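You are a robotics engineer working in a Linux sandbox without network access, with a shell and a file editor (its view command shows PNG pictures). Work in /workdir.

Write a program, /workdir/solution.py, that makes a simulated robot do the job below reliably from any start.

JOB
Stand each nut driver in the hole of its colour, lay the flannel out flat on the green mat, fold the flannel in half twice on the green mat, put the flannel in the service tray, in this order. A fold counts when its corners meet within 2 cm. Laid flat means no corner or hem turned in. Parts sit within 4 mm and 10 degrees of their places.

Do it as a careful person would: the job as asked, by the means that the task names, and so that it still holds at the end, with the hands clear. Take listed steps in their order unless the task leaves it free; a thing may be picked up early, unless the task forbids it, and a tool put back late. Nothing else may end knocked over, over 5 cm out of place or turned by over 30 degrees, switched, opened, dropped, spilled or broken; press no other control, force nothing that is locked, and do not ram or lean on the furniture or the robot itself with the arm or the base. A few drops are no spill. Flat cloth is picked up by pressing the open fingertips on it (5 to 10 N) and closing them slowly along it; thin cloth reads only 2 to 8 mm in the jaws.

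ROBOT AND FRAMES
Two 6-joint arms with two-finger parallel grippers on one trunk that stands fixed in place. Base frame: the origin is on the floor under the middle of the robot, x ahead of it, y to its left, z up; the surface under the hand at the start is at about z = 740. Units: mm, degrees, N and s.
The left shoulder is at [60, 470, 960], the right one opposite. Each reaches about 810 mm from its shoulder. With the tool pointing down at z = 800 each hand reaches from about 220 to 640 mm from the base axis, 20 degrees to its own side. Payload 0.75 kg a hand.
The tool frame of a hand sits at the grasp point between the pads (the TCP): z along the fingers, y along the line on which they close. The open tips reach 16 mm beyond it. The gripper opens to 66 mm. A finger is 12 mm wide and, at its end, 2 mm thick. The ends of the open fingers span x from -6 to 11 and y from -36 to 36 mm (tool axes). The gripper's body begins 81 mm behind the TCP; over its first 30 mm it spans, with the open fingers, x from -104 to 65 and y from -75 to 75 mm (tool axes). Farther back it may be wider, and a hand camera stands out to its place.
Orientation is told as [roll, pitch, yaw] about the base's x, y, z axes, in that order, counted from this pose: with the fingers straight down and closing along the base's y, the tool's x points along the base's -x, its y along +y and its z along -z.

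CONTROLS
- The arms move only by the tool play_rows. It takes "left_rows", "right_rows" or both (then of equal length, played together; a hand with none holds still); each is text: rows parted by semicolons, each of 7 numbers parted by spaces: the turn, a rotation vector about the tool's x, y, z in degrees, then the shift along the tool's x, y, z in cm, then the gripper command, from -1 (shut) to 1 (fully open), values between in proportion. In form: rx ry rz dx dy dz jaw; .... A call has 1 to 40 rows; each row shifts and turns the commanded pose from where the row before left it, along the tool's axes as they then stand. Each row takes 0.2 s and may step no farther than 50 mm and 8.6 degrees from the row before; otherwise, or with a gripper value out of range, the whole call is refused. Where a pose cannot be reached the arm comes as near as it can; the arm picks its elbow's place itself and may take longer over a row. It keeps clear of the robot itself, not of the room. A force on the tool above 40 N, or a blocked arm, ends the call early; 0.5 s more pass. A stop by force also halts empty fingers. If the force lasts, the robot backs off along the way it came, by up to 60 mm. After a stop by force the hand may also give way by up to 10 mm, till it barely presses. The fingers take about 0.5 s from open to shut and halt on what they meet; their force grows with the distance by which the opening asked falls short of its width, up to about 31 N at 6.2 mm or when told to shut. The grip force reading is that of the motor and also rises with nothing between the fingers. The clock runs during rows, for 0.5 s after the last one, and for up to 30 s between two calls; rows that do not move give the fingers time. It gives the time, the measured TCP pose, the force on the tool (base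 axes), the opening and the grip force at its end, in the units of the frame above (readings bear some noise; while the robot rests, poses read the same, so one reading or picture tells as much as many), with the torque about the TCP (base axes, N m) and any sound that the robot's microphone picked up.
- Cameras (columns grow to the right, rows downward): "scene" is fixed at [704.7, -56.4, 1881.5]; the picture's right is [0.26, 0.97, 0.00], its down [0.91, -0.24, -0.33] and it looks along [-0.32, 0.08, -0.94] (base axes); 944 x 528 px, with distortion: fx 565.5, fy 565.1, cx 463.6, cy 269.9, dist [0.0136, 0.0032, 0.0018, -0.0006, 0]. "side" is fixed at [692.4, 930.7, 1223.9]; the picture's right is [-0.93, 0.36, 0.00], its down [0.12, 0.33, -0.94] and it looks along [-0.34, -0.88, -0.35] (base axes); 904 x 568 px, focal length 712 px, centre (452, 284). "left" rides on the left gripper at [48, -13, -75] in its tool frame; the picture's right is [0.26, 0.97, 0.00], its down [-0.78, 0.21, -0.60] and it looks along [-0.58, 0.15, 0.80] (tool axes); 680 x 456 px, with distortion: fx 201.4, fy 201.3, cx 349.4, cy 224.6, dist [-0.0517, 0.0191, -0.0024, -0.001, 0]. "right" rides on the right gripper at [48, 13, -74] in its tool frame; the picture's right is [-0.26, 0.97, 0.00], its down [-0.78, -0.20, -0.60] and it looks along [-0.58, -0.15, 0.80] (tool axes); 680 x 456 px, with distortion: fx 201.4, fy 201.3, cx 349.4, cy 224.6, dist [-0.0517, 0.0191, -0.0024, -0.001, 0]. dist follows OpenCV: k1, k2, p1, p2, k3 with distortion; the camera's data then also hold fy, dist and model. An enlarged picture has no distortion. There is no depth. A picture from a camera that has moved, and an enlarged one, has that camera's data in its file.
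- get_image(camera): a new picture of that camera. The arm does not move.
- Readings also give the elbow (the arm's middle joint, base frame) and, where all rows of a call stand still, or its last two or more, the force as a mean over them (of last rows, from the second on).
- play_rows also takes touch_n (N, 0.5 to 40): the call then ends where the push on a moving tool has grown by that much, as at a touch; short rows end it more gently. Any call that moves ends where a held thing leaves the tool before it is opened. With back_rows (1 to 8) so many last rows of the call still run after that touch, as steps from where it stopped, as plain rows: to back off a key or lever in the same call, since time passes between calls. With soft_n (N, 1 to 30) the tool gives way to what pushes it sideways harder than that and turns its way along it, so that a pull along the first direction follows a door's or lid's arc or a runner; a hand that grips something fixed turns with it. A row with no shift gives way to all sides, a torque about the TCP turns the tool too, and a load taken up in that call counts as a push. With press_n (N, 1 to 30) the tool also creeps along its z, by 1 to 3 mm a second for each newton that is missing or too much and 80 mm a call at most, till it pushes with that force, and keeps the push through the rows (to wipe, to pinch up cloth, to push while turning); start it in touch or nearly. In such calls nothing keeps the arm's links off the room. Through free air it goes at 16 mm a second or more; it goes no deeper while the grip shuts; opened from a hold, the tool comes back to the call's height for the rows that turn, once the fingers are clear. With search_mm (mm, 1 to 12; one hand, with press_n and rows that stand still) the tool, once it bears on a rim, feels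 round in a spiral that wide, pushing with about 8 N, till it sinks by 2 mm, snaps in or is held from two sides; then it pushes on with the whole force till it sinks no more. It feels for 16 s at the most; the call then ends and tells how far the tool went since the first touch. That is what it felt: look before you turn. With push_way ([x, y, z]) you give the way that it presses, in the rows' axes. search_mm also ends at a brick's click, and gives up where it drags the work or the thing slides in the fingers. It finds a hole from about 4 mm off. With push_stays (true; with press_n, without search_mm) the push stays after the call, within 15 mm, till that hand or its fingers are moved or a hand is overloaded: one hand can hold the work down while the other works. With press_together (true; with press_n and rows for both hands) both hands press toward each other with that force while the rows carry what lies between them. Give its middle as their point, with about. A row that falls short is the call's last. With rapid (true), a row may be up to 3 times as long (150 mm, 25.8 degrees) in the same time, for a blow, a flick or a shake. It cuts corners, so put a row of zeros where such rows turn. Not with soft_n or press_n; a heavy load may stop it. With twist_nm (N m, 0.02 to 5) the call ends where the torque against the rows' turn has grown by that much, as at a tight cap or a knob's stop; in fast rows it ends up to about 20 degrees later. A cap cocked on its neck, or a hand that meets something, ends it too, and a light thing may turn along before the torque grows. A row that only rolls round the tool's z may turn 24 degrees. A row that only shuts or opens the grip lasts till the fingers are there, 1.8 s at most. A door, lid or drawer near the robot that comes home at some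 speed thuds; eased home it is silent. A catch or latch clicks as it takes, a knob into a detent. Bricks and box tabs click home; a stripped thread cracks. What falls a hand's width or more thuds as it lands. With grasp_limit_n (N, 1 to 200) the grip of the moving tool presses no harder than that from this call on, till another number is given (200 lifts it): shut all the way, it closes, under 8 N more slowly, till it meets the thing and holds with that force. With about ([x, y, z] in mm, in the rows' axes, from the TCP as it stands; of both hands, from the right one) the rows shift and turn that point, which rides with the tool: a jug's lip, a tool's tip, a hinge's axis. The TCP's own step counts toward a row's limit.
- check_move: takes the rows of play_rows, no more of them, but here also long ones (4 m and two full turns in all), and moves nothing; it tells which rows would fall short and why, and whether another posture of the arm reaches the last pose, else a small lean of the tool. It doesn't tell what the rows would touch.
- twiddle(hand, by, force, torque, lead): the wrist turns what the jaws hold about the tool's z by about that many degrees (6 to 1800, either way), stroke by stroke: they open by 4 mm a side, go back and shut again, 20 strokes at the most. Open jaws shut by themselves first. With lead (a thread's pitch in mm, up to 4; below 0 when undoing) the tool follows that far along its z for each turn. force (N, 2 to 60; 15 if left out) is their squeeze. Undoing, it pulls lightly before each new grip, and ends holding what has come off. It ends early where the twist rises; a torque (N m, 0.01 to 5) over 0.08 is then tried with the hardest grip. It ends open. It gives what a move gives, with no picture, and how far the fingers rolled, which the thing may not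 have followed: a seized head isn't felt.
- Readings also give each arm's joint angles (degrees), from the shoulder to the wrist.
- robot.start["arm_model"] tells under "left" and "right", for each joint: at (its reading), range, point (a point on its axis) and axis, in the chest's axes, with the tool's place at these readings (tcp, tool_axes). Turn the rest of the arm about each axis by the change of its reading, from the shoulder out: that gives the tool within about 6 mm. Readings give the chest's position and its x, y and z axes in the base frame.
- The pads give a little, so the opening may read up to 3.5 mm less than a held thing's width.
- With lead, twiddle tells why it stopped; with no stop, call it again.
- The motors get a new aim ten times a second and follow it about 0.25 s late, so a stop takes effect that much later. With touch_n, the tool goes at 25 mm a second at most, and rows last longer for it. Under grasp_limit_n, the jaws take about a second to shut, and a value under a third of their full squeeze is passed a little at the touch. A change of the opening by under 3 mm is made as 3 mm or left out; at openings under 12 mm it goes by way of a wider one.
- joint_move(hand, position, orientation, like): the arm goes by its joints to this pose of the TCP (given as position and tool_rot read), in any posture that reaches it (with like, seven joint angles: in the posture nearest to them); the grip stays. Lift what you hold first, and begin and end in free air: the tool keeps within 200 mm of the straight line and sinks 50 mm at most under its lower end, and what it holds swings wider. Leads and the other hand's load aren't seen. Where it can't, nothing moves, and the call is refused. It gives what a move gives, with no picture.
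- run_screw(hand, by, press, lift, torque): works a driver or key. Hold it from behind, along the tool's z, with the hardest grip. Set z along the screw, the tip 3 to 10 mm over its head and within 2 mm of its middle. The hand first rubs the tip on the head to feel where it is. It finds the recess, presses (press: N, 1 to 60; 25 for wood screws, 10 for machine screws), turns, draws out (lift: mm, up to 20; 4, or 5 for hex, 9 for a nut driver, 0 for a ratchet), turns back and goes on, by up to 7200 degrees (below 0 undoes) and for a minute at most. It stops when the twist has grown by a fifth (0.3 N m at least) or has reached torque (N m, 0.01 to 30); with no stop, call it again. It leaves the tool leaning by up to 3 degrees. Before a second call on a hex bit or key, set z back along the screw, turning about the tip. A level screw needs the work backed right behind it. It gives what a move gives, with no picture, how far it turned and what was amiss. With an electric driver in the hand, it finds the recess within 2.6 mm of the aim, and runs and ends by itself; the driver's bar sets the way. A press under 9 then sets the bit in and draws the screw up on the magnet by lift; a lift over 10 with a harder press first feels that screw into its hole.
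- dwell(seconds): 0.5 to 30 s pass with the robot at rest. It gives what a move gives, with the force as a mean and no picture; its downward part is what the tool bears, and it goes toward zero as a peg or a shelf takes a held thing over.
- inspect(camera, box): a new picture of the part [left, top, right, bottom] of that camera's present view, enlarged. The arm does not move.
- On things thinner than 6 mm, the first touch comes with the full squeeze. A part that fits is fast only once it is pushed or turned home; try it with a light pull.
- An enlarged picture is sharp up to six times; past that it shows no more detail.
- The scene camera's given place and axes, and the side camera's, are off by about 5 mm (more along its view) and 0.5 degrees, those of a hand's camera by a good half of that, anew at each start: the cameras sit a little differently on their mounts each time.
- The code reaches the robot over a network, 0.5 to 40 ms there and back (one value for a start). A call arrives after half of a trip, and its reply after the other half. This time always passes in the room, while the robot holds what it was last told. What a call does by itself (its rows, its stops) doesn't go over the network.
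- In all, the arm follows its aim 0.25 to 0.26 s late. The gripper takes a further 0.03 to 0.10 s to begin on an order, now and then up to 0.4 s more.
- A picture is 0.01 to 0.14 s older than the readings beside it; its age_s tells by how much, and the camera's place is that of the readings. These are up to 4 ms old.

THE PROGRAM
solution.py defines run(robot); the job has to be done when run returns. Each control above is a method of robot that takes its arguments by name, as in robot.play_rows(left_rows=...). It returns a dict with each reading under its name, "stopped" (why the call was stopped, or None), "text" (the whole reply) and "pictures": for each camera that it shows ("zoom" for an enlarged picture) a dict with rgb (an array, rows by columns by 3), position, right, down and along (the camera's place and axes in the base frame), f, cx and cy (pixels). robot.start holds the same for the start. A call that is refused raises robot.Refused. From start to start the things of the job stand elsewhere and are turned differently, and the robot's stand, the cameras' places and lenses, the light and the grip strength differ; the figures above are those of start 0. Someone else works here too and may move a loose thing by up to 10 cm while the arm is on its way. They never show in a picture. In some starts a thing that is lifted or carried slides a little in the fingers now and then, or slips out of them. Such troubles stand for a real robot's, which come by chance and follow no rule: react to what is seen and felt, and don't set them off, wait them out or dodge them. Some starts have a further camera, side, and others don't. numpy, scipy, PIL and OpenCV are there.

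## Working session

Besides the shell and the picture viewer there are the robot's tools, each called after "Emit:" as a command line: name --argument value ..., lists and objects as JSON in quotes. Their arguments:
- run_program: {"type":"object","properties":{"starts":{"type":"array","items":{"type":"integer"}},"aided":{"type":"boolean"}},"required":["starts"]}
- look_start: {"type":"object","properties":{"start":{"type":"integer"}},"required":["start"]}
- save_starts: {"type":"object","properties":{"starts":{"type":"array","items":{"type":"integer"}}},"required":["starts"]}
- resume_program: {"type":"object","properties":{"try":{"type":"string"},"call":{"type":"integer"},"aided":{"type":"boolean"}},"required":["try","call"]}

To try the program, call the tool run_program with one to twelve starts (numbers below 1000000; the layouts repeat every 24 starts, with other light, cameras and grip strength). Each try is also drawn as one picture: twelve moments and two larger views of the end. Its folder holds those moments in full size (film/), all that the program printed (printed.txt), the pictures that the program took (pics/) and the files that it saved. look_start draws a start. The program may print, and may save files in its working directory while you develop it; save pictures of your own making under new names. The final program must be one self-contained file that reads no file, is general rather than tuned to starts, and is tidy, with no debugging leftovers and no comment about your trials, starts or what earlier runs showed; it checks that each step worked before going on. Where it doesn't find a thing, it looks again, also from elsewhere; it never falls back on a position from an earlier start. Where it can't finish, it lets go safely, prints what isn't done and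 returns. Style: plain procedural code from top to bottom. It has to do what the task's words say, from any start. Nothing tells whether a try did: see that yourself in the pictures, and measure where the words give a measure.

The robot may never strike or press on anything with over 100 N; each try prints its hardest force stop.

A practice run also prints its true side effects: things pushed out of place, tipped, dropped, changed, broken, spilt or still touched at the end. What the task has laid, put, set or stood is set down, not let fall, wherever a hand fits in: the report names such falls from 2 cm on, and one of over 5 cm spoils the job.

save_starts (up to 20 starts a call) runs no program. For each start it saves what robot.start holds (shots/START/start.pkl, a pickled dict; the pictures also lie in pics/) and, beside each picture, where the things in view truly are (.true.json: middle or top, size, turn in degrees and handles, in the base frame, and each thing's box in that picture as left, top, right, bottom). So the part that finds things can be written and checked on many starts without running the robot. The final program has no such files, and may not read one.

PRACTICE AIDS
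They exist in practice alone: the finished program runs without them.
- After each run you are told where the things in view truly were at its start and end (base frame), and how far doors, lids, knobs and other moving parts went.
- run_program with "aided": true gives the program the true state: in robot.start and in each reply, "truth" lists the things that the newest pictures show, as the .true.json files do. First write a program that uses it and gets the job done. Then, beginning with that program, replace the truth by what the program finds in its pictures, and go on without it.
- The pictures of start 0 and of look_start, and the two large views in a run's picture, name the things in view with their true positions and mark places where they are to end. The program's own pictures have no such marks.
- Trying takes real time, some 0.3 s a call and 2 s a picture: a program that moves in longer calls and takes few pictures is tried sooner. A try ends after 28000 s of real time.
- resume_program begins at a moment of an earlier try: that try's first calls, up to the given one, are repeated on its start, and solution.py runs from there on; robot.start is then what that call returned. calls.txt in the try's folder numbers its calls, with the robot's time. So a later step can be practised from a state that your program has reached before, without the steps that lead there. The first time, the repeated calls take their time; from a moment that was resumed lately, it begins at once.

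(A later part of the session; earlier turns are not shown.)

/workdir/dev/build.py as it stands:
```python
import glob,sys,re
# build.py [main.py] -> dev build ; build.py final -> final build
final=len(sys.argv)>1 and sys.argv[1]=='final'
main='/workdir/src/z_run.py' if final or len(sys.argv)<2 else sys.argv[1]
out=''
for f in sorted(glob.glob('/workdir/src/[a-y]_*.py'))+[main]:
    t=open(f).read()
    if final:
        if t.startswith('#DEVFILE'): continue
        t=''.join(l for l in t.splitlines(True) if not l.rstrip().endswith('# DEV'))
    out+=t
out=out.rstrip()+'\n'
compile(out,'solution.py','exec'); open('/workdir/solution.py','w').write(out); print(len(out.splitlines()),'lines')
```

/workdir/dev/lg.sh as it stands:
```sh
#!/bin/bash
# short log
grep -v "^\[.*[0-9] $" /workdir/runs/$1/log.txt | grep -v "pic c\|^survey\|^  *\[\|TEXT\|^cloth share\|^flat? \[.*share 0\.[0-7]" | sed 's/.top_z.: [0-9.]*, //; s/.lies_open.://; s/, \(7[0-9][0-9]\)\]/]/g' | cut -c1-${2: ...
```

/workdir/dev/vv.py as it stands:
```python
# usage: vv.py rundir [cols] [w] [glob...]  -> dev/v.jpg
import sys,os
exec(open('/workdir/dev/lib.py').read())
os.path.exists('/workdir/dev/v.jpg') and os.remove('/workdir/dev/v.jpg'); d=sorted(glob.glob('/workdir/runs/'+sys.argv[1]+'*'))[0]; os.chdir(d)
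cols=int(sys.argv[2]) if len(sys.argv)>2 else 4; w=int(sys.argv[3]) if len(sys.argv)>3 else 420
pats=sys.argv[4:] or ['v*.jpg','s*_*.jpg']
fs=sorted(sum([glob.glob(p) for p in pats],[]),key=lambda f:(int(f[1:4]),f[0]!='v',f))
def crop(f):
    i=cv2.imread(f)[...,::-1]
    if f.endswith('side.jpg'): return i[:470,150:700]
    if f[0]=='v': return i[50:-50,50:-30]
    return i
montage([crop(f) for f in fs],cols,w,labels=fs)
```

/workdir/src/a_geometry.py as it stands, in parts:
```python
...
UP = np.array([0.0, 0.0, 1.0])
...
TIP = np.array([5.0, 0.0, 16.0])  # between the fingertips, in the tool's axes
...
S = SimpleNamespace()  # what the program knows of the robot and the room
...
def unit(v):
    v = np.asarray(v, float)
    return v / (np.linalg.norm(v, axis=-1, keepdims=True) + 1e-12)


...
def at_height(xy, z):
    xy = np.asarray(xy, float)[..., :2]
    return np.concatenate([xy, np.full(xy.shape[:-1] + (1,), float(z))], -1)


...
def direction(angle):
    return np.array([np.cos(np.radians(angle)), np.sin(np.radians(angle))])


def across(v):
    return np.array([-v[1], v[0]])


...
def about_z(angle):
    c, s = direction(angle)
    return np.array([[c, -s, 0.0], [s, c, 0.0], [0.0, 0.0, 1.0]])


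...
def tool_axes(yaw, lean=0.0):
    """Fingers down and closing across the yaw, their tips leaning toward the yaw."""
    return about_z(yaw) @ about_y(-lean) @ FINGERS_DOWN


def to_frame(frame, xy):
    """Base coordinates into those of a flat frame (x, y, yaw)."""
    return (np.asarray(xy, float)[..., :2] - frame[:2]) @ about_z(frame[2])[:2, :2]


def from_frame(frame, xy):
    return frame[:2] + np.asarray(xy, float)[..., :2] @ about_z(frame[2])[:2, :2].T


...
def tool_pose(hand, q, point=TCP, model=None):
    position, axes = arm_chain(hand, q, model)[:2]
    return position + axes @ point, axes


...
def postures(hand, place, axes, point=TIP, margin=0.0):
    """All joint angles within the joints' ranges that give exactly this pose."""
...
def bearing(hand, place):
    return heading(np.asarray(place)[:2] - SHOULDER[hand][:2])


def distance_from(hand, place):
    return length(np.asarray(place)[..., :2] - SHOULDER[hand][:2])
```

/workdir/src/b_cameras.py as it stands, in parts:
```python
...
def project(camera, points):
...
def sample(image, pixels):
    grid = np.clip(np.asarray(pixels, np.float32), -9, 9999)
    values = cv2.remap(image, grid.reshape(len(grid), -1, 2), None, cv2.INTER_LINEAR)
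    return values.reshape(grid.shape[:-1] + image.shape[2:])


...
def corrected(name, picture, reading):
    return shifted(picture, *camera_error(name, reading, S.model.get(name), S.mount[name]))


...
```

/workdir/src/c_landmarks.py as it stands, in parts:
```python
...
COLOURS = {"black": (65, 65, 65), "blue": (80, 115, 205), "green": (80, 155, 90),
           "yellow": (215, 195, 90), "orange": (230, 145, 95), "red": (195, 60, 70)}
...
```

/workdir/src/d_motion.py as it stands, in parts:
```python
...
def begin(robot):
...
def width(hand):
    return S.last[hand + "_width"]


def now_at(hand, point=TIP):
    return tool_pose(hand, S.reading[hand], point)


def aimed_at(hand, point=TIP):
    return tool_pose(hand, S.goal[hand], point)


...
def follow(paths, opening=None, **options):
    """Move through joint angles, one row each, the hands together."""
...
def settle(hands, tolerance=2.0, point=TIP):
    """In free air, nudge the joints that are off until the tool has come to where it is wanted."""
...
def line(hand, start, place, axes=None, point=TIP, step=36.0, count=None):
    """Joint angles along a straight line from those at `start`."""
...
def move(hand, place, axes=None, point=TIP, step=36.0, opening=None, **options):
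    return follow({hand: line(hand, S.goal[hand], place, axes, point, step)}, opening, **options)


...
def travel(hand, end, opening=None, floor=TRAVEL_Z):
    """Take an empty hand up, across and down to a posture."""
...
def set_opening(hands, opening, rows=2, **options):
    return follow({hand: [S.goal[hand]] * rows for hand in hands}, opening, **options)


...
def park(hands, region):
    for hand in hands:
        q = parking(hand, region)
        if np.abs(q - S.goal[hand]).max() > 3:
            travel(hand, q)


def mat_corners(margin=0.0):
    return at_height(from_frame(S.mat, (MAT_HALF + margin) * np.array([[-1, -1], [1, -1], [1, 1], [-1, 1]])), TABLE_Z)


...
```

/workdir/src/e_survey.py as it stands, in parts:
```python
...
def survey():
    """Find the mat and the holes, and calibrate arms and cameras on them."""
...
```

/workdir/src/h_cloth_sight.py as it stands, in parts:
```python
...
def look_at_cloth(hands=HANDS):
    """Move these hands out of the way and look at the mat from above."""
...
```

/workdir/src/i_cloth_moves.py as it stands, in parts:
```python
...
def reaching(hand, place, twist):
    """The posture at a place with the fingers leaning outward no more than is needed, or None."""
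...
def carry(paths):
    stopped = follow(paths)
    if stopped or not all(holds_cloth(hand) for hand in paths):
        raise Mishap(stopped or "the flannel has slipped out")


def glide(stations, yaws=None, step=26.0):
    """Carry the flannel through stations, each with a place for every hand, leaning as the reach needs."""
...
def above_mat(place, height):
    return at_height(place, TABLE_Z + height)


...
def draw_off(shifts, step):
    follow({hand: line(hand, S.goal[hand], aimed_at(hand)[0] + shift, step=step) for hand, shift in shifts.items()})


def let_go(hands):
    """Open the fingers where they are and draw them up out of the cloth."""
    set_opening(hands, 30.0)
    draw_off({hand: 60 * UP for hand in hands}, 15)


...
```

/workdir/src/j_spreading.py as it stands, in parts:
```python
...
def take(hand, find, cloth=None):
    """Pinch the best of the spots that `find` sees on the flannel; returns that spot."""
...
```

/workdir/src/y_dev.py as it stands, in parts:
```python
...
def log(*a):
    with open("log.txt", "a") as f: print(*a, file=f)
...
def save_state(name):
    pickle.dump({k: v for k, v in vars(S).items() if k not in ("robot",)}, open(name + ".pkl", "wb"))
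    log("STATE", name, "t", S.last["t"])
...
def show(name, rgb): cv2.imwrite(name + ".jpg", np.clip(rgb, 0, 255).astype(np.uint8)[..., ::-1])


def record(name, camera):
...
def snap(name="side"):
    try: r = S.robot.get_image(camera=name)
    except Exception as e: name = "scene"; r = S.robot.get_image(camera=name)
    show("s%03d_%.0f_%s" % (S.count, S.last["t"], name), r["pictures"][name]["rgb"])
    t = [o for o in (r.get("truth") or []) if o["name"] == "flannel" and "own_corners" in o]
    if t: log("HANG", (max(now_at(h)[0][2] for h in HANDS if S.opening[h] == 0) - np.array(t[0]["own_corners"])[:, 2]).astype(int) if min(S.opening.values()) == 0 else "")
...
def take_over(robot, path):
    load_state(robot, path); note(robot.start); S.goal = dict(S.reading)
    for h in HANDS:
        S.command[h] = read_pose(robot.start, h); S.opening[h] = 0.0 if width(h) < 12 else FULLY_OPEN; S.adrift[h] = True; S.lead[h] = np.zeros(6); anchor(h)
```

View /workdir/dev/v.jpg

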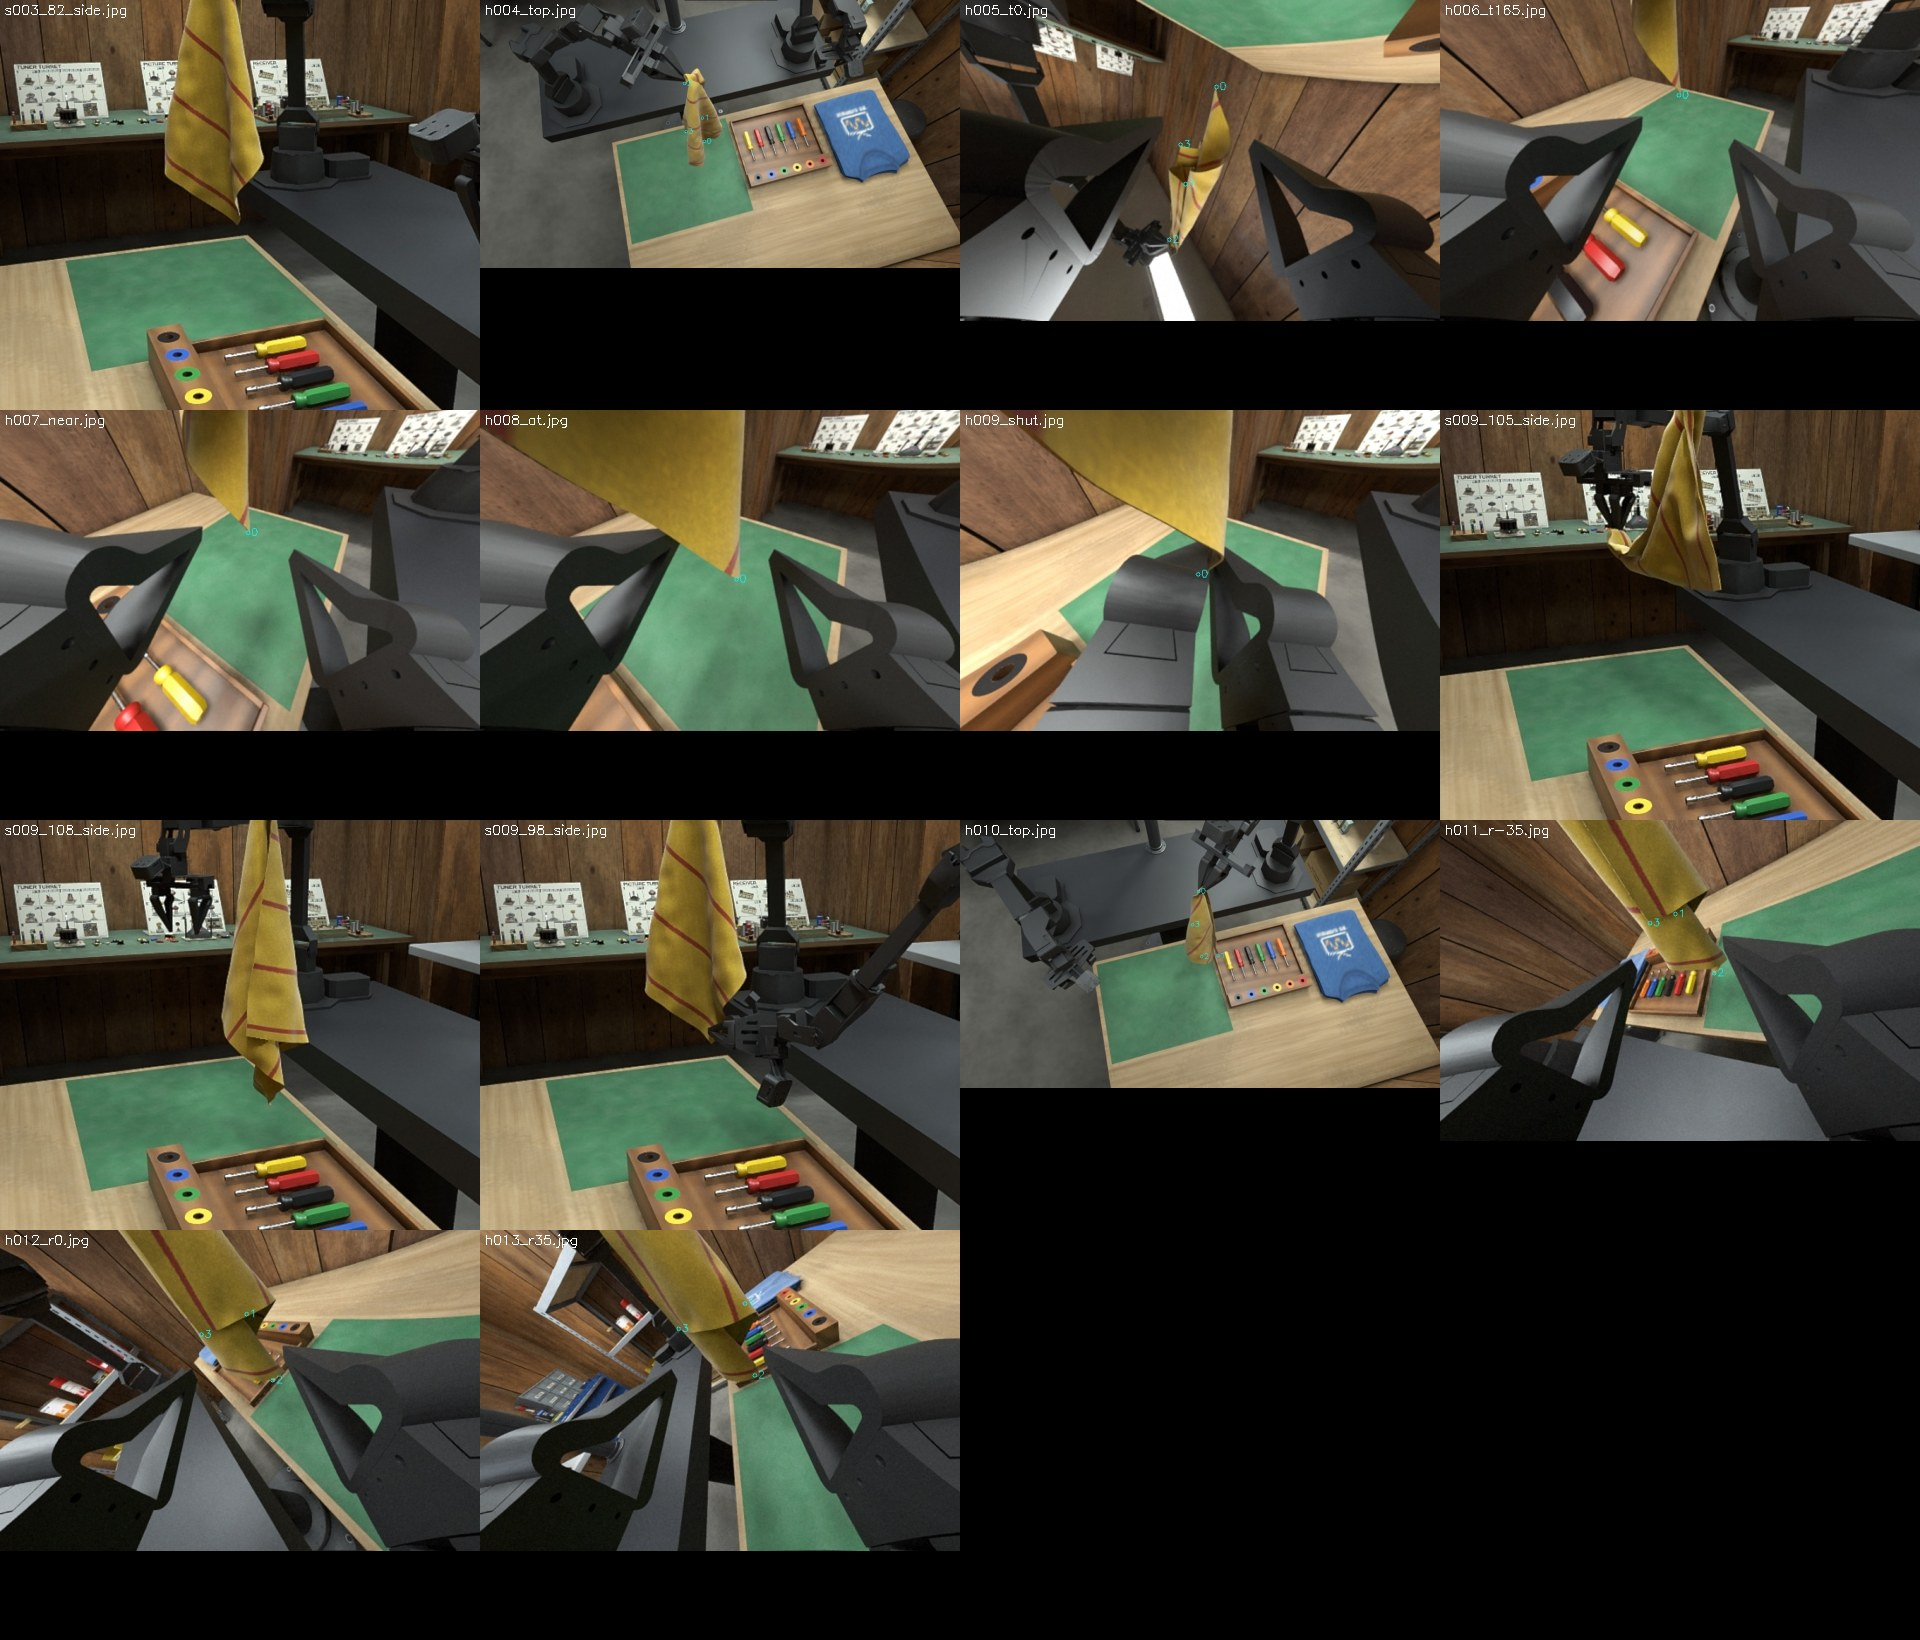

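```bash
cd /workdir
grep -n " 108.2" runs/028_start0/calls.txt
cat > dev/x_air.py <<'E'
def level(hand, place, lean, twist, yaw=None):
    axes = tool_axes(bearing(hand, place) if yaw is None else yaw, lean) @ about_z(-twist)
    options = [q for q in postures(hand, place, axes, TIP, 1) if abs(q[3]) < 120]
    return min(options, key=lambda q: abs(q[3]), default=None)

def upright(camera, axis, ztop, zlow, half=130, cell=1.0):
    side = at_height(across(unit(axis[:2] - camera["position"][:2])), 0)
    us, zs = np.arange(half, -half, -cell), np.arange(ztop, zlow, -cell)
    places = at_height(axis, 0) + us[None, :, None] * side + zs[:, None, None] * UP
    return sample(camera["rgb"], project(camera, places)), places

def truth_in(r):
    t = [o for o in (r.get("truth") or []) if o["name"] == "flannel" and "own_corners" in o]
    if t: S.corners = np.array(t[0]["own_corners"], float); S.truth = r["truth"]
    return bool(t)

def pic(hand, name, holder="left"):
    axis = now_at(holder)[0]
    r = S.robot.get_image(camera=hand); truth_in(r)
    cam = corrected(hand, r["pictures"][hand], S.reading.get(hand)) if hand != "side" else r["pictures"][hand]
    im, places = upright(cam, axis, axis[2] - 150, axis[2] - 540)
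    im = np.ascontiguousarray(im); n = unit(at_height(axis - cam["position"], 0))
    for k, p in enumerate(S.corners):
        d = p - cam["position"]; hit = cam["position"] + d * ((axis - cam["position"]) @ n) / (d @ n)
        px = (int(130 - (hit - axis)[:2] @ across(n[:2])), int(axis[2] - 150 - hit[2]))
        cv2.circle(im, px, 4, (0, 255, 255), 1); cv2.putText(im, "%d:%d" % (k, (p - axis) @ n), (px[0] + 5, px[1] + 12), 0, 0.45, (0, 255, 255), 1)
    record(hand, cam); show("h%03d_%s" % (S.count, name), im)

def rel(holder="left"):
    truth_in(S.robot.get_image(camera="scene"))
    log("rel", (S.corners - now_at(holder)[0]).astype(int).tolist())

def grab_tip(hand, twist=0):
    truth_in(S.robot.get_image(camera="scene"))
    tip = S.corners[np.argmin(S.corners[:, 2])]
    b = direction(bearing(hand, tip))
    q = level(hand, at_height(tip[:2] + 18 * b, tip[2] + 25), 80, twist); axes = tool_pose(hand, q)[1]
    travel(hand, line(hand, q, at_height(tip[:2] - 110 * b, tip[2] + 35))[-1], 66.0, floor=860); settle([hand], 3.0)
    move(hand, tool_pose(hand, q, TIP)[0], axes, step=20)
    set_opening([hand], 0.0, 3)
    log("tip", hand, tip, width(hand))
E
cat dev/x_air.py > dev/m5.py; cat >> dev/m5.py <<'E'
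def sweep_to(poses, count=None):
    count = count or max(len(line(h, S.goal[h], *poses[h], step=26)) for h in poses)
    carry({h: line(h, S.goal[h], *poses[h], count=count) for h in poses})

def views(name):
    L = now_at("left")[0]
    for turn in (-40, 0, 40):
        yaw = bearing("right", L) + turn - 10
        q = level("right", at_height(L[:2] - 170 * direction(yaw), L[2] - 360), 90, 0, yaw)
        if q is not None: travel("right", q, 66.0, floor=900); settle(["right"], 4.0); pic("right", name + "_%d" % turn)
    rel()

def run(robot):
    take_over(robot, "/workdir/runs/028_start0/hung2.pkl")
    L = at_height(from_frame(S.mat, [-70, 150]), 1360); bl = bearing("left", L)
    sweep_to({"left": (L, tool_axes(bl, 90))})
    for twist in (90, -90, 0):
        sweep_to({"left": (L, tool_axes(bl, 90) @ about_z(-twist))}); S.robot.dwell(seconds=1.0)
        views("roll%d" % twist)
    for k, (way, twist) in enumerate(((-50, 0), (-50, 90), (-50, -90))):
        grab_tip("right")
        A = L - [30, -30, 230]; C = A + at_height(470 * direction(way - 20), 0)
        glide([{"left": L - [0, 0, 60], "right": at_height(L[:2] + 220 * direction(way - 20), 1000)}, {"left": A, "right": C}])
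        sweep_to({"left": (A, tool_axes(bl, 70) @ about_z(-twist))})
        snap(); rel()
        C2 = at_height(L[:2] + 200 * direction(0), L[2] - 440)
        sweep_to({"left": (L, tool_axes(bl, 90) @ about_z(-twist)), "right": (C2, tool_axes(bearing("right", C2), 60))})
        snap(); rel()
        move("right", at_height(L[:2] + 90 * direction(0), L[2] - 475), step=15)
        set_opening(["right"], 66.0); draw_off({"right": at_height(-120 * direction(bearing("right", C2)), 0)}, 30)
        views("sail%d" % k)
E
python3 dev/build.py dev/m5.py
```

```text
67:67 108.2 s play_rows
2038 lines
```

Emit:
resume_program --try "runs/028_start0" --call 67 --aided true

```text
start 0: the program ran to its end; ended at 321 s after 97 calls; force stops 0; side effects: flannel is still touched; picture: runs/029_start0/film.png
truly, at the start (base frame, mm): service tray middle [413.0, 282.0, 769.0], turned -90.0 degrees; red nut driver middle [393.0, 213.0, 756.0], turned -90.0 degrees; orange nut driver middle [393.0, 397.0, 756.0], turned -90.0 degrees; yellow nut driver middle [393.0, 167.0, 756.0], turned -90.0 degrees; green nut driver middle [393.0, 305.0, 756.0], turned -90.0 degrees; blue nut driver middle [394.0, 351.0, 756.0], turned -90.0 degrees; black nut driver middle [393.0, 259.0, 756.0], turned -90.0 degrees; flannel middle [411.0, -124.0, 763.0], its own corners [[483.0, -144.0, 743.0], [396.0, -236.0, 744.0], [305.0, -163.0, 741.0], [476.0, -35.0, 741.0]], 19% lying open; green mat top [440.0, -128.0, 740.0], turned -90.0 degrees; service tray top [392.0, 282.0, 746.0], turned -90.0 degrees
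truly, at the end (base frame, mm): service tray middle [413.0, 282.0, 769.0], turned -90.0 degrees; red nut driver middle [393.0, 213.0, 756.0], turned -90.0 degrees; orange nut driver middle [393.0, 397.0, 756.0], turned -90.0 degrees; yellow nut driver middle [393.0, 167.0, 756.0], turned -90.0 degrees; green nut driver middle [393.0, 305.0, 756.0], turned -90.0 degrees; blue nut driver middle [394.0, 351.0, 756.0], turned -90.0 degrees; black nut driver middle [393.0, 259.0, 756.0], turned -90.0 degrees; flannel middle [385.0, 2.0, 1127.0], its own corners [[357.0, 22.0, 1359.0], [348.0, 51.0, 1035.0], [416.0, 24.0, 891.0], [433.0, 37.0, 1064.0]], 7% lying open; green mat top [440.0, -128.0, 740.0], turned -90.0 degrees; service tray top [392.0, 282.0, 746.0], turned -90.0 degrees
```

```bash
cd /workdir; dev/lg.sh 029_start0 200; python3 dev/vv.py 029_start0 9 200 'h*.jpg'; cp dev/v.jpg dev/v1.jpg; python3 dev/vv.py 029_start0 6 300 's*.jpg'; python3 -c "
import cv2,numpy as np
a,b=cv2.imread('dev/v1.jpg'),cv2.imread('dev/v.jpg'); cv2.imwrite('dev/v.jpg',np.vstack([a,b]))"
```

```text
rel [[7, 15, 0], [-75, 30, -357], [-38, -9, -477], [-20, -80, -290]]
rel [[-16, -1, 0], [16, 81, -357], [13, 43, -480], [-28, 10, -293]]
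rel [[-4, 6, 13], [61, 31, -368], [31, 13, -501], [-10, 62, -299]]
tip right [402.  35. 860.] 1.7
HANG [-15 184 -17 154]
rel [[-1, 1, 15], [109, -276, -184], [150, -457, 17], [88, -238, -153]]
HANG [-13 374 449 297]
rel [[-4, 5, 13], [-53, 27, -374], [180, -22, -449], [-75, 3, -298]]
rel [[-4, 6, 13], [-48, 35, -372], [13, -9, -506], [-26, 70, -297]]
tip right [385.  13. 854.] 2.0
HANG [ -2 186 -11  62]
rel [[6, 12, 2], [96, -284, -186], [148, -459, 11], [72, -285, -62]]
HANG [  0 340 451 285]
rel [[6, 13, 0], [-25, -45, -340], [181, -10, -451], [58, -13, -285]]
rel [[6, 13, 0], [-28, -72, -331], [31, 6, -477], [5, -61, -295]]
tip right [401.  26. 881.] 1.7
[ 459  279.1] n26  | l [ 369.7   20.4 1348.2] e[ 30.3 -30.8 218.2] q[-55   9  43   0  59 -91] F[ -4   9 -12] w1.3 g31 | r [413.6   1.4 910.8] e[ -86.5  391.8 -219.2] q[ 51  23 103 -11  -1  12] F[ 1 -3
HANG [ -2 170 -19 206]
rel [[-13, 0, 2], [103, -282, -170], [150, -455, 19], [93, -207, -206]]
HANG [ -1 323 444 295]
rel [[-14, 0, 1], [-26, -61, -323], [177, -18, -444], [-19, 42, -294]]
rel [[-14, 0, 1], [-23, 29, -322], [44, 2, -466], [61, 15, -293]]
```

View /workdir/dev/v.jpg

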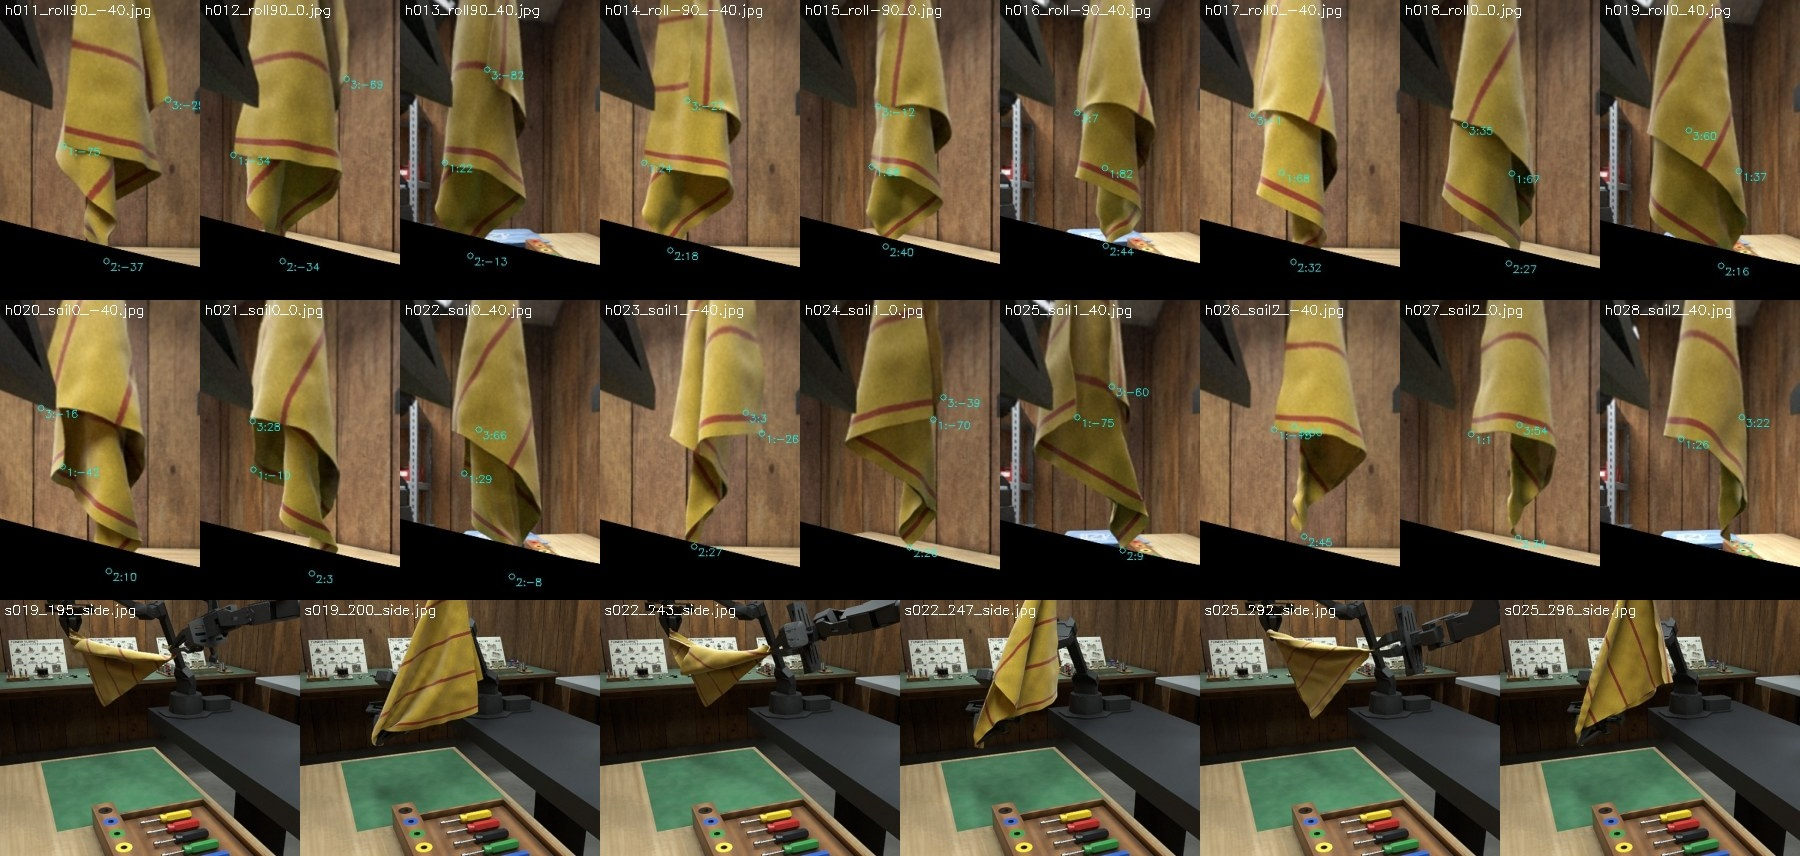

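```bash
cd /workdir
cat dev/x_air.py > dev/m6.py; cat >> dev/m6.py <<'E'
def hanging_spot():
    spots = from_frame(S.mat, np.stack(np.mgrid[-110:1:10, -110:201:10], -1).reshape(-1, 2))
    local = to_frame(S.mat, spots)
    return spots[np.argmin(distance_from("right", spots) + 3 * (distance_from("left", spots) - 720).clip(0) + 2 * (330 - spots[:, 0]).clip(0) + 0.01 * (local[:, 0] + 20) ** 2 + 0.004 * local[:, 1] ** 2)]

def shot(name):
    r = S.robot.get_image(camera="left"); truth_in(r)
    cam = corrected("left", r["pictures"]["left"], S.reading["left"])
    S.held = dict(corners=S.corners, name=name)
    record("left", cam)

def run(robot):
    begin(robot); survey(); S.standing = set(COLOURS); save_state("surveyed")
    for k in range(2):
        cloth = look_at_cloth()
        take("right", any_corners, cloth)
        P = hanging_spot(); A = at_height(P, 1320); br, bl = bearing("right", P), bearing("left", P)
        log("spot", P, to_frame(S.mat, P), distance_from("right", P), distance_from("left", P))
        glide([{"right": above_mat(aimed_at("right")[0], 200)}, {"right": A}], {"right": br - 150})
        low, high = (level("left", at_height(P - 190 * direction(bl), z), 90, 0) for z in (935, 985))
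        travel("left", low, 66.0, floor=930); settle(["left"], 4.0)
        ends = [low, high]
        save_state("hung%d" % k)
        for twist in range(-160, 161, 40):
            q = S.goal["right"].copy(); q0 = q.copy(); q[5] = reaching("right", A, twist)[5]
            carry({"right": list(np.linspace(q0, q, 6)[1:]) + [q] * 4})
            shot((k, twist, 0))
            ends = ends[::-1]
            follow({"left": line("left", S.goal["left"], *tool_pose("left", ends[0], TIP), step=20) + [ends[0]]})
            shot((k, twist, 1))
            log("twist", twist, S.reading["right"].round(), (S.corners - now_at("right")[0]).astype(int).tolist())
        if k == 0:
            park(["left"], mat_corners(10))
            glide([{"right": above_mat(from_frame(S.mat, [0, 130]), 470)}, {"right": above_mat(from_frame(S.mat, [-20, -140]), 50)}])
            let_go(["right"])
E
python3 dev/build.py dev/m6.py
```

```text
2042 lines
```

Emit:
run_program --starts '[3,7,10,14,1,5]' --aided true

```text
start 3: the program ran to its end; ended at 211 s after 142 calls; force stops 0; side effects: flannel is still touched; picture: runs/030_start3/film.png
truly, at the start (base frame, mm): service tray middle [463.0, 332.0, 769.0], turned -90.0 degrees; red nut driver middle [444.0, 263.0, 756.0], turned -90.0 degrees; orange nut driver middle [443.0, 447.0, 756.0], turned -90.0 degrees; yellow nut driver middle [443.0, 217.0, 756.0], turned -90.0 degrees; green nut driver middle [443.0, 355.0, 756.0], turned -90.0 degrees; blue nut driver middle [444.0, 401.0, 756.0], turned -90.0 degrees; black nut driver middle [443.0, 309.0, 756.0], turned -90.0 degrees; flannel middle [478.0, -79.0, 763.0], its own corners [[552.0, -91.0, 741.0], [474.0, -187.0, 743.0], [370.0, -134.0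, 741.0], [547.0, 18.0, 741.0]], 20% lying open; green mat top [490.0, -78.0, 740.0], turned -90.0 degrees; service tray top [442.0, 332.0, 746.0], turned -90.0 degrees
truly, at the end (base frame, mm): service tray middle [463.0, 332.0, 769.0], turned -90.0 degrees; red nut driver middle [444.0, 263.0, 756.0], turned -90.0 degrees; orange nut driver middle [443.0, 447.0, 756.0], turned -90.0 degrees; yellow nut driver middle [443.0, 217.0, 756.0], turned -90.0 degrees; green nut driver middle [443.0, 355.0, 756.0], turned -90.0 degrees; blue nut driver middle [444.0, 401.0, 756.0], turned -90.0 degrees; black nut driver middle [443.0, 309.0, 756.0], turned -90.0 degrees; flannel middle [454.0, -142.0, 1129.0], its own corners [[417.0, -186.0, 1091.0], [511.0, -130.0, 903.0], [447.0, -109.0, 985.0], [429.0, -173.0, 1289.0]], 12% lying open; green mat top [490.0, -78.0, 740.0], turned -90.0 degrees; service tray top [442.0, 332.0, 746.0], turned -90.0 degrees

start 7: the program ran to its end; ended at 205 s after 142 calls; force stops 0; side effects: flannel is still touched; picture: runs/030_start7/film.png
truly, at the start (base frame, mm): service tray middle [563.0, 232.0, 769.0], turned -90.0 degrees; red nut driver middle [544.0, 163.0, 756.0], turned -90.0 degrees; orange nut driver middle [543.0, 347.0, 756.0], turned -90.0 degrees; yellow nut driver middle [543.0, 117.0, 756.0], turned -90.0 degrees; green nut driver middle [543.0, 255.0, 756.0], turned -90.0 degrees; blue nut driver middle [544.0, 301.0, 756.0], turned -90.0 degrees; black nut driver middle [543.0, 209.0, 756.0], turned -90.0 degrees; flannel middle [482.0, -147.0, 761.0], its own corners [[569.0, -154.0, 754.0], [513.0, -261.0, 742.0], [412.0, -246.0, 741.0], [516.0, -48.0, 741.0]],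 21% lying open; green mat top [590.0, -178.0, 740.0], turned -90.0 degrees; service tray top [542.0, 232.0, 746.0], turned -90.0 degrees
truly, at the end (base frame, mm): service tray middle [563.0, 232.0, 769.0], turned -90.0 degrees; red nut driver middle [544.0, 163.0, 756.0], turned -90.0 degrees; orange nut driver middle [543.0, 347.0, 756.0], turned -90.0 degrees; yellow nut driver middle [543.0, 117.0, 756.0], turned -90.0 degrees; green nut driver middle [543.0, 255.0, 756.0], turned -90.0 degrees; blue nut driver middle [544.0, 301.0, 756.0], turned -90.0 degrees; black nut driver middle [543.0, 209.0, 756.0], turned -90.0 degrees; flannel middle [493.0, -112.0, 1075.0], its own corners [[540.0, -42.0, 1032.0], [530.0, -165.0, 847.0], [470.0, -20.0, 970.0], [496.0, -128.0, 1310.0]], 14% lying open; green mat top [590.0, -178.0, 740.0], turned -90.0 degrees; service tray top [542.0, 232.0, 746.0], turned -90.0 degrees

start 10: the program ran to its end; ended at 216 s after 147 calls; force stops 0; side effects: flannel is still touched; picture: runs/030_start10/film.png
truly, at the start (base frame, mm): service tray middle [463.0, 32.0, 769.0], turned -90.0 degrees; red nut driver middle [444.0, -37.0, 756.0], turned -90.0 degrees; orange nut driver middle [443.0, 147.0, 756.0], turned -90.0 degrees; yellow nut driver middle [443.0, -83.0, 756.0], turned -90.0 degrees; green nut driver middle [443.0, 55.0, 756.0], turned -90.0 degrees; blue nut driver middle [444.0, 101.0, 756.0], turned -90.0 degrees; black nut driver middle [443.0, 9.0, 756.0], turned -90.0 degrees; flannel middle [393.0, -332.0, 762.0], its own corners [[470.0, -333.0, 747.0], [412.0, -445.0, 743.0], [319.0, -423.0, 741.0], [443.0, -247.0, 754.0]], 19% lying open; green mat top [490.0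, -378.0, 740.0], turned -90.0 degrees; service tray top [442.0, 32.0, 746.0], turned -90.0 degrees; folded blue work t-shirt middle [514.0, 371.0, 769.0], turned -89.0 degrees; folded blue work t-shirt middle [531.0, 376.0, 749.0], turned -91.0 degrees
truly, at the end (base frame, mm): service tray middle [463.0, 32.0, 769.0], turned -90.0 degrees; red nut driver middle [444.0, -37.0, 756.0], turned -90.0 degrees; orange nut driver middle [443.0, 147.0, 756.0], turned -90.0 degrees; yellow nut driver middle [443.0, -83.0, 756.0], turned -90.0 degrees; green nut driver middle [443.0, 55.0, 756.0], turned -90.0 degrees; blue nut driver middle [444.0, 101.0, 756.0], turned -90.0 degrees; black nut driver middle [443.0, 9.0, 756.0], turned -90.0 degrees; flannel middle [413.0, -167.0, 1158.0], its own corners [[351.0, -203.0, 1154.0], [408.0, -125.0, 955.0], [420.0, -155.0, 979.0], [412.0, -160.0, 1286.0]], 12% lying open; green mat top [490.0, -378.0, 740.0], turned -90.0 degrees; service tray top [442.0, 32.0, 746.0], turned -90.0 degrees

start 14: the program crashed; ended at 91 s after 53 calls; force stops 0; side effects: flannel is still touched; picture: runs/030_start14/film.png
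truly, at the start (base frame, mm): service tray middle [363.0, 432.0, 769.0], turned -90.0 degrees; red nut driver middle [344.0, 363.0, 756.0], turned -90.0 degrees; orange nut driver middle [343.0, 547.0, 756.0], turned -90.0 degrees; yellow nut driver middle [343.0, 317.0, 756.0], turned -90.0 degrees; green nut driver middle [343.0, 455.0, 756.0], turned -90.0 degrees; blue nut driver middle [344.0, 501.0, 756.0], turned -90.0 degrees; black nut driver middle [343.0, 409.0, 756.0], turned -90.0 degrees; flannel middle [311.0, 74.0, 761.0], its own corners [[391.0, 57.0, 741.0], [316.0, -38.0, 742.0], [217.0, -1.0, 741.0], [365.0, 175.0, 741.0]], 20% lying open; green mat top [390.0, 22.0, 740.0], turned -90.0 degrees; service tray top [342.0, 432.0, 746.0], turned -90.0 degrees
truly, at the end (base frame, mm): service tray middle [363.0, 432.0, 769.0], turned -90.0 degrees; red nut driver middle [344.0, 363.0, 756.0], turned -90.0 degrees; orange nut driver middle [343.0, 547.0, 756.0], turned -90.0 degrees; yellow nut driver middle [343.0, 317.0, 756.0], turned -90.0 degrees; green nut driver middle [343.0, 455.0, 756.0], turned -90.0 degrees; blue nut driver middle [344.0, 501.0, 756.0], turned -90.0 degrees; black nut driver middle [343.0, 409.0, 756.0], turned -90.0 degrees; flannel middle [350.0, -76.0, 1079.0], its own corners [[365.0, -111.0, 845.0], [297.0, -115.0, 1013.0], [355.0, -96.0, 1340.0], [369.0, -5.0, 991.0]], 9% lying open; green mat top [390.0, 22.0, 740.0], turned -90.0 degrees; service tray top [342.0, 432.0, 746.0], turned -90.0 degrees; folded blue work t-shirt middle [414.0, 771.0, 769.0], turned -89.0 degrees; folded blue work t-shirt middle [431.0, 776.0, 749.0], turned -91.0 degrees
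Traceback (most recent call last):
  File "solution.py", line 2026, in run
    glide([{"right": above_mat(aimed_at("right")[0], 200)}, {"right": A}], {"right": br - 150})
    ~~~~~^^^^^^^^^^^^^^^^^^^^^^^^^^^^^^^^^^^^^^^^^^^^^^^^^^^^^^^^^^^^^^^^^^^^^^^^^^^^^^^^^^^^^^
  File "solution.py", line 1490, in glide
    carry(paths)
    ~~~~~^^^^^^^
  File "solution.py", line 1470, in carry
    raise Mishap(stopped or "the flannel has slipped out")
<run_path>.Mishap: the flannel has slipped out

start 1: the program ran to its end; ended at 253 s after 156 calls; force stops 0; side effects: flannel is still touched; picture: runs/030_start1/film.png
truly, at the start (base frame, mm): service tray middle [463.0, 232.0, 769.0], turned -90.0 degrees; red nut driver middle [444.0, 163.0, 756.0], turned -90.0 degrees; orange nut driver middle [443.0, 347.0, 756.0], turned -90.0 degrees; yellow nut driver middle [443.0, 117.0, 756.0], turned -90.0 degrees; green nut driver middle [443.0, 255.0, 756.0], turned -90.0 degrees; blue nut driver middle [444.0, 301.0, 756.0], turned -90.0 degrees; black nut driver middle [443.0, 209.0, 756.0], turned -90.0 degrees; flannel middle [410.0, -200.0, 761.0], its own corners [[486.0, -192.0, 750.0], [431.0, -313.0, 745.0], [331.0, -288.0, 741.0], [440.0, -108.0, 741.0]], 19% lying open; green mat top [490.0, -178.0, 740.0], turned -90.0 degrees; service tray top [442.0, 232.0, 746.0], turned -90.0 degrees
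truly, at the end (base frame, mm): service tray middle [463.0, 232.0, 769.0], turned -90.0 degrees; red nut driver middle [444.0, 163.0, 756.0], turned -90.0 degrees; orange nut driver middle [443.0, 347.0, 756.0], turned -90.0 degrees; yellow nut driver middle [443.0, 117.0, 756.0], turned -90.0 degrees; green nut driver middle [443.0, 255.0, 756.0], turned -90.0 degrees; blue nut driver middle [444.0, 301.0, 756.0], turned -90.0 degrees; black nut driver middle [443.0, 209.0, 756.0], turned -90.0 degrees; flannel middle [427.0, -158.0, 1069.0], its own corners [[429.0, -161.0, 1328.0], [410.0, -221.0, 982.0], [359.0, -148.0, 844.0], [397.0, -197.0, 1005.0]], 8% lying open; green mat top [490.0, -178.0, 740.0], turned -90.0 degrees; service tray top [442.0, 232.0, 746.0], turned -90.0 degrees

start 5: the program ran to its end; ended at 218 s after 147 calls; force stops 0; side effects: flannel is still touched; picture: runs/030_start5/film.png
truly, at the start (base frame, mm): service tray middle [513.0, 232.0, 769.0], turned -90.0 degrees; red nut driver middle [494.0, 163.0, 756.0], turned -90.0 degrees; orange nut driver middle [493.0, 347.0, 756.0], turned -90.0 degrees; yellow nut driver middle [493.0, 117.0, 756.0], turned -90.0 degrees; green nut driver middle [493.0, 255.0, 756.0], turned -90.0 degrees; blue nut driver middle [494.0, 301.0, 756.0], turned -90.0 degrees; black nut driver middle [493.0, 209.0, 756.0], turned -90.0 degrees; flannel middle [542.0, -197.0, 764.0], its own corners [[618.0, -202.0, 741.0], [539.0, -300.0, 741.0], [455.0, -277.0, 743.0], [613.0, -91.0, 741.0]], 19% lying open; green mat top [540.0, -178.0, 740.0], turned -90.0 degrees; service tray top [492.0, 232.0, 746.0], turned -90.0 degrees
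truly, at the end (base frame, mm): service tray middle [513.0, 232.0, 769.0], turned -90.0 degrees; red nut driver middle [494.0, 163.0, 756.0], turned -90.0 degrees; orange nut driver middle [493.0, 347.0, 756.0], turned -90.0 degrees; yellow nut driver middle [493.0, 117.0, 756.0], turned -90.0 degrees; green nut driver middle [493.0, 255.0, 756.0], turned -90.0 degrees; blue nut driver middle [494.0, 301.0, 756.0], turned -90.0 degrees; black nut driver middle [493.0, 209.0, 756.0], turned -90.0 degrees; flannel middle [463.0, -137.0, 1169.0], its own corners [[493.0, -191.0, 961.0], [495.0, -146.0, 1035.0], [434.0, -161.0, 1257.0], [466.0, -55.0, 1146.0]], 11% lying open; green mat top [540.0, -178.0, 740.0], turned -90.0 degrees; service tray top [492.0, 232.0, 746.0], turned -90.0 degrees
```

```bash
cd /workdir; for s in 3 7 10 14 1 5; do echo == $s; dev/lg.sh 030_start$s 130 | grep -v "^grip\|TRUTH\|STATE" | awk '!/^twist/ || /twist -160|twist 0|twist 160/'; done
```

```text
== 3
shades [[ 32.   26.   12. ]
take right [ 470.7 -194.7] likeness 1.00 any_
[ 116   80.3] n8 {'press_n': 7.0} | r [ 478.  -165.7  744.8] e[1.3 2.9 2.8] q[36 47 74  2 56 15] F[1 1 1] w12.2 g0 stopped in row 
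HELD pinch True 2.4
spot [ 431.7 -140.1] [-60. -60.] 496.99495604443183 714.3680511942491
twist -160 [ 41.   8.  40.   3.  80. 158.] [[24, 2, -366], [-5, 35, -18], [-36, -19, -265], [-30, -66, -467]]
twist 0 [41.  8. 40.  3. 79. -3.] [[-23, 19, -343], [-2, -14, -15], [37, 17, -241], [61, 39, -439]]
twist 160 [  41.    8.   40.    3.   80. -162.] [[-3, 3, -362], [25, 16, -26], [-35, 24, -262], [-52, 33, -466]]
take right [441. 136.] likeness 0.92 any_
HELD pinch True 2.2
spot [ 431.7 -140.1] [-60. -60.] 496.99495604443183 714.3680511942491
twist -160 [ 41.   8.  40.   3.  80. 157.] [[21, 99, -217], [-51, -36, -411], [11, -12, -324], [32, 40, -13]]
twist 0 [41.  8. 41.  2. 79. -2.] [[-32, 46, -245], [-31, -61, -447], [19, -28, -366], [4, 28, -46]]
twist 160 [  41.    8.   41.    3.   79. -162.] [[-17, -42, -225], [75, 13, -413], [11, 34, -331], [-6, -29, -27]]
== 7
shades [[ 24.8  51.9  47.2]
take right [ 502.9 -268.6] likeness 0.89 any_
HELD pinch True 2.1
spot [ 478.9 -116. ] [-110.   60.] 548.4261607873448 720.2791159289388
twist -160 [ 40.  14.  38.  -1.  70. 163.] [[32, 24, -375], [22, 16, -9], [-40, 21, -253], [-5, -74, -469]]
twist 0 [40. 14. 38. -1. 70.  3.] [[33, 3, -354], [-5, 0, -14], [-7, -3, -258], [62, -41, -447]]
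twist 160 [  40.   14.   38.   -1.   71. -157.] [[35, 6, -330], [18, 0, -15], [29, -12, -256], [68, -44, -427]]
take right [657.  -78.7] likeness 0.74 any_
HELD pinch True 1.8
spot [ 478.9 -116. ] [-110.   60.] 548.4261607873448 720.2791159289388
twist -160 [ 40.  13.  38.  -1.  70. 162.] [[-45, -53, -279], [55, -9, -475], [21, 62, -343], [21, 5, -7]]
twist 0 [40. 13. 38. -1. 70.  3.] [[-34, -57, -313], [65, -26, -468], [3, 43, -329], [7, 13, -15]]
twist 160 [  40.   13.   38.   -1.   70. -157.] [[60, 77, -288], [50, -46, -473], [-8, 99, -350], [16, -8, -10]]
== 10
shades [[ 31.3  58.4  33.6]
take right [ 405.  -457.7] likeness 0.86 any_
HELD pinch True 1.9
spot [ 380.3 -178.4] [-110.  200.] 433.15319707350875 723.1582130063057
twist -160 [ 40.   4.  37.   4.  97. 157.] [[-58, -48, -376], [-16, -4, -31], [-53, -35, -281], [67, -17, -479]]
twist 0 [40.  4. 38.  4. 96. -3.] [[70, -9, -346], [19, 2, -11], [58, -19, -273], [18, 87, -455]]
twist 160 [  40.    4.   38.    4.   96. -163.] [[-8, 60, -379], [0, 6, -33], [-3, 48, -294], [-80, -47, -487]]
take right [ 406.7 -188.4] likeness 0.91 any_
HELD pinch True 5.7
spot [ 380.3 -178.4] [-110.  200.] 433.15319707350875 723.1582130063057
twist -160 [ 40.   4.  37.   4.  97. 156.] [[-23, -59, -161], [-51, 19, -382], [9, 23, -359], [22, 23, -51]]
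twist 0 [40.  4. 37.  4. 97. -4.] [[35, -66, -118], [-3, 15, -399], [-17, 14, -391], [-9, 11, -74]]
twist 160 [  40.    4.   37.    4.   97. -163.] [[-29, -20, -171], [27, 57, -370], [39, 27, -346], [31, 22, -39]]
== 14
shades [[ 36.1  62.1  34.7]
take right [210.4  -1.1] likeness 1.00 any_
HELD pinch True 1.7
spot [333.6 -79.4] [ -50. -100.] 476.9373522599021 613.717985070285
== 1
shades [[-87.4 -73.  -50.8]
take right [ 430.9 -315.5] likeness 0.97 any_
HELD pinch False 0.0
take right [ 324.9 -293. ] likeness 0.99 any_
HELD pinch True 2.5
spot [ 409.7 -157.2] [-80.  20.] 469.13542363545054 718.0950369698663
twist -160 [ 44.   7.  39.  -4.  87. 155.] [[0, -33, -420], [14, -38, -297], [20, -20, -10], [19, 18, -236]]
twist 0 [44.  7. 39. -3. 87. -4.] [[20, 44, -377], [3, 12, -270], [-8, 22, 11], [-17, -26, -207]]
twist 160 [  44.    6.   39.   -3.   86. -164.] [[-32, -15, -422], [-5, -23, -302], [3, -22, -20], [44, -29, -228]]
take right [395.3 -99.8] likeness 0.73 any_
HELD pinch False 0.0
take right [390.6 -98.3] likeness 0.68 any_
HELD pinch True 1.9
spot [ 409.7 -157.2] [-80.  20.] 469.13542363545054 718.0950369698663
twist -160 [ 42.   6.  40.  -3.  86. 155.] [[6, 8, 8], [64, -8, -333], [-17, -60, -471], [38, -19, -311]]
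twist 0 [42.  6. 40. -3. 86. -5.] [[-5, -6, -12], [-45, 50, -353], [40, 52, -481], [66, 26, -306]]
twist 160 [  42.    6.   40.   -3.   86. -164.] [[15, 1, 10], [-3, -58, -335], [-54, 15, -473], [-17, -34, -312]]
== 5
shades [[-59.8  -1.4  68.2]
take right [ 523.4 -320.2] likeness 0.93 any_
HELD pinch True 2.2
spot [ 439.3 -141.3] [-100.   40.] 501.9284593334967 719.4380498764294
twist -160 [ 40.  10.  38.   3.  80. 156.] [[-39, 13, -373], [-22, 17, -19], [-64, -32, -247], [29, -61, -460]]
twist 0 [40.  9. 38.  3. 80. -4.] [[4, -28, -333], [9, -13, -7], [-6, -45, -244], [86, 4, -424]]
twist 160 [  40.    9.   38.    3.   80. -164.] [[36, 48, -374], [-28, 22, -23], [-41, 46, -247], [0, -56, -462]]
take right [ 597.  -102.2] likeness 0.77 any_
HELD pinch True 2.5
spot [ 439.3 -141.3] [-100.   40.] 501.9284593334967 719.4380498764294
twist -160 [ 41.   9.  39.   1.  79. 156.] [[94, 27, -237], [-28, 39, -292], [63, -4, -21], [20, -57, -177]]
twist 0 [41.  9. 39.  1. 80. -4.] [[-76, -30, -399], [-33, -42, -329], [-3, 47, -64], [74, 0, -205]]
twist 160 [  41.    9.   39.    1.   80. -163.] [[56, -49, -360], [58, -4, -286], [-2, -19, -64], [29, 86, -175]]
```

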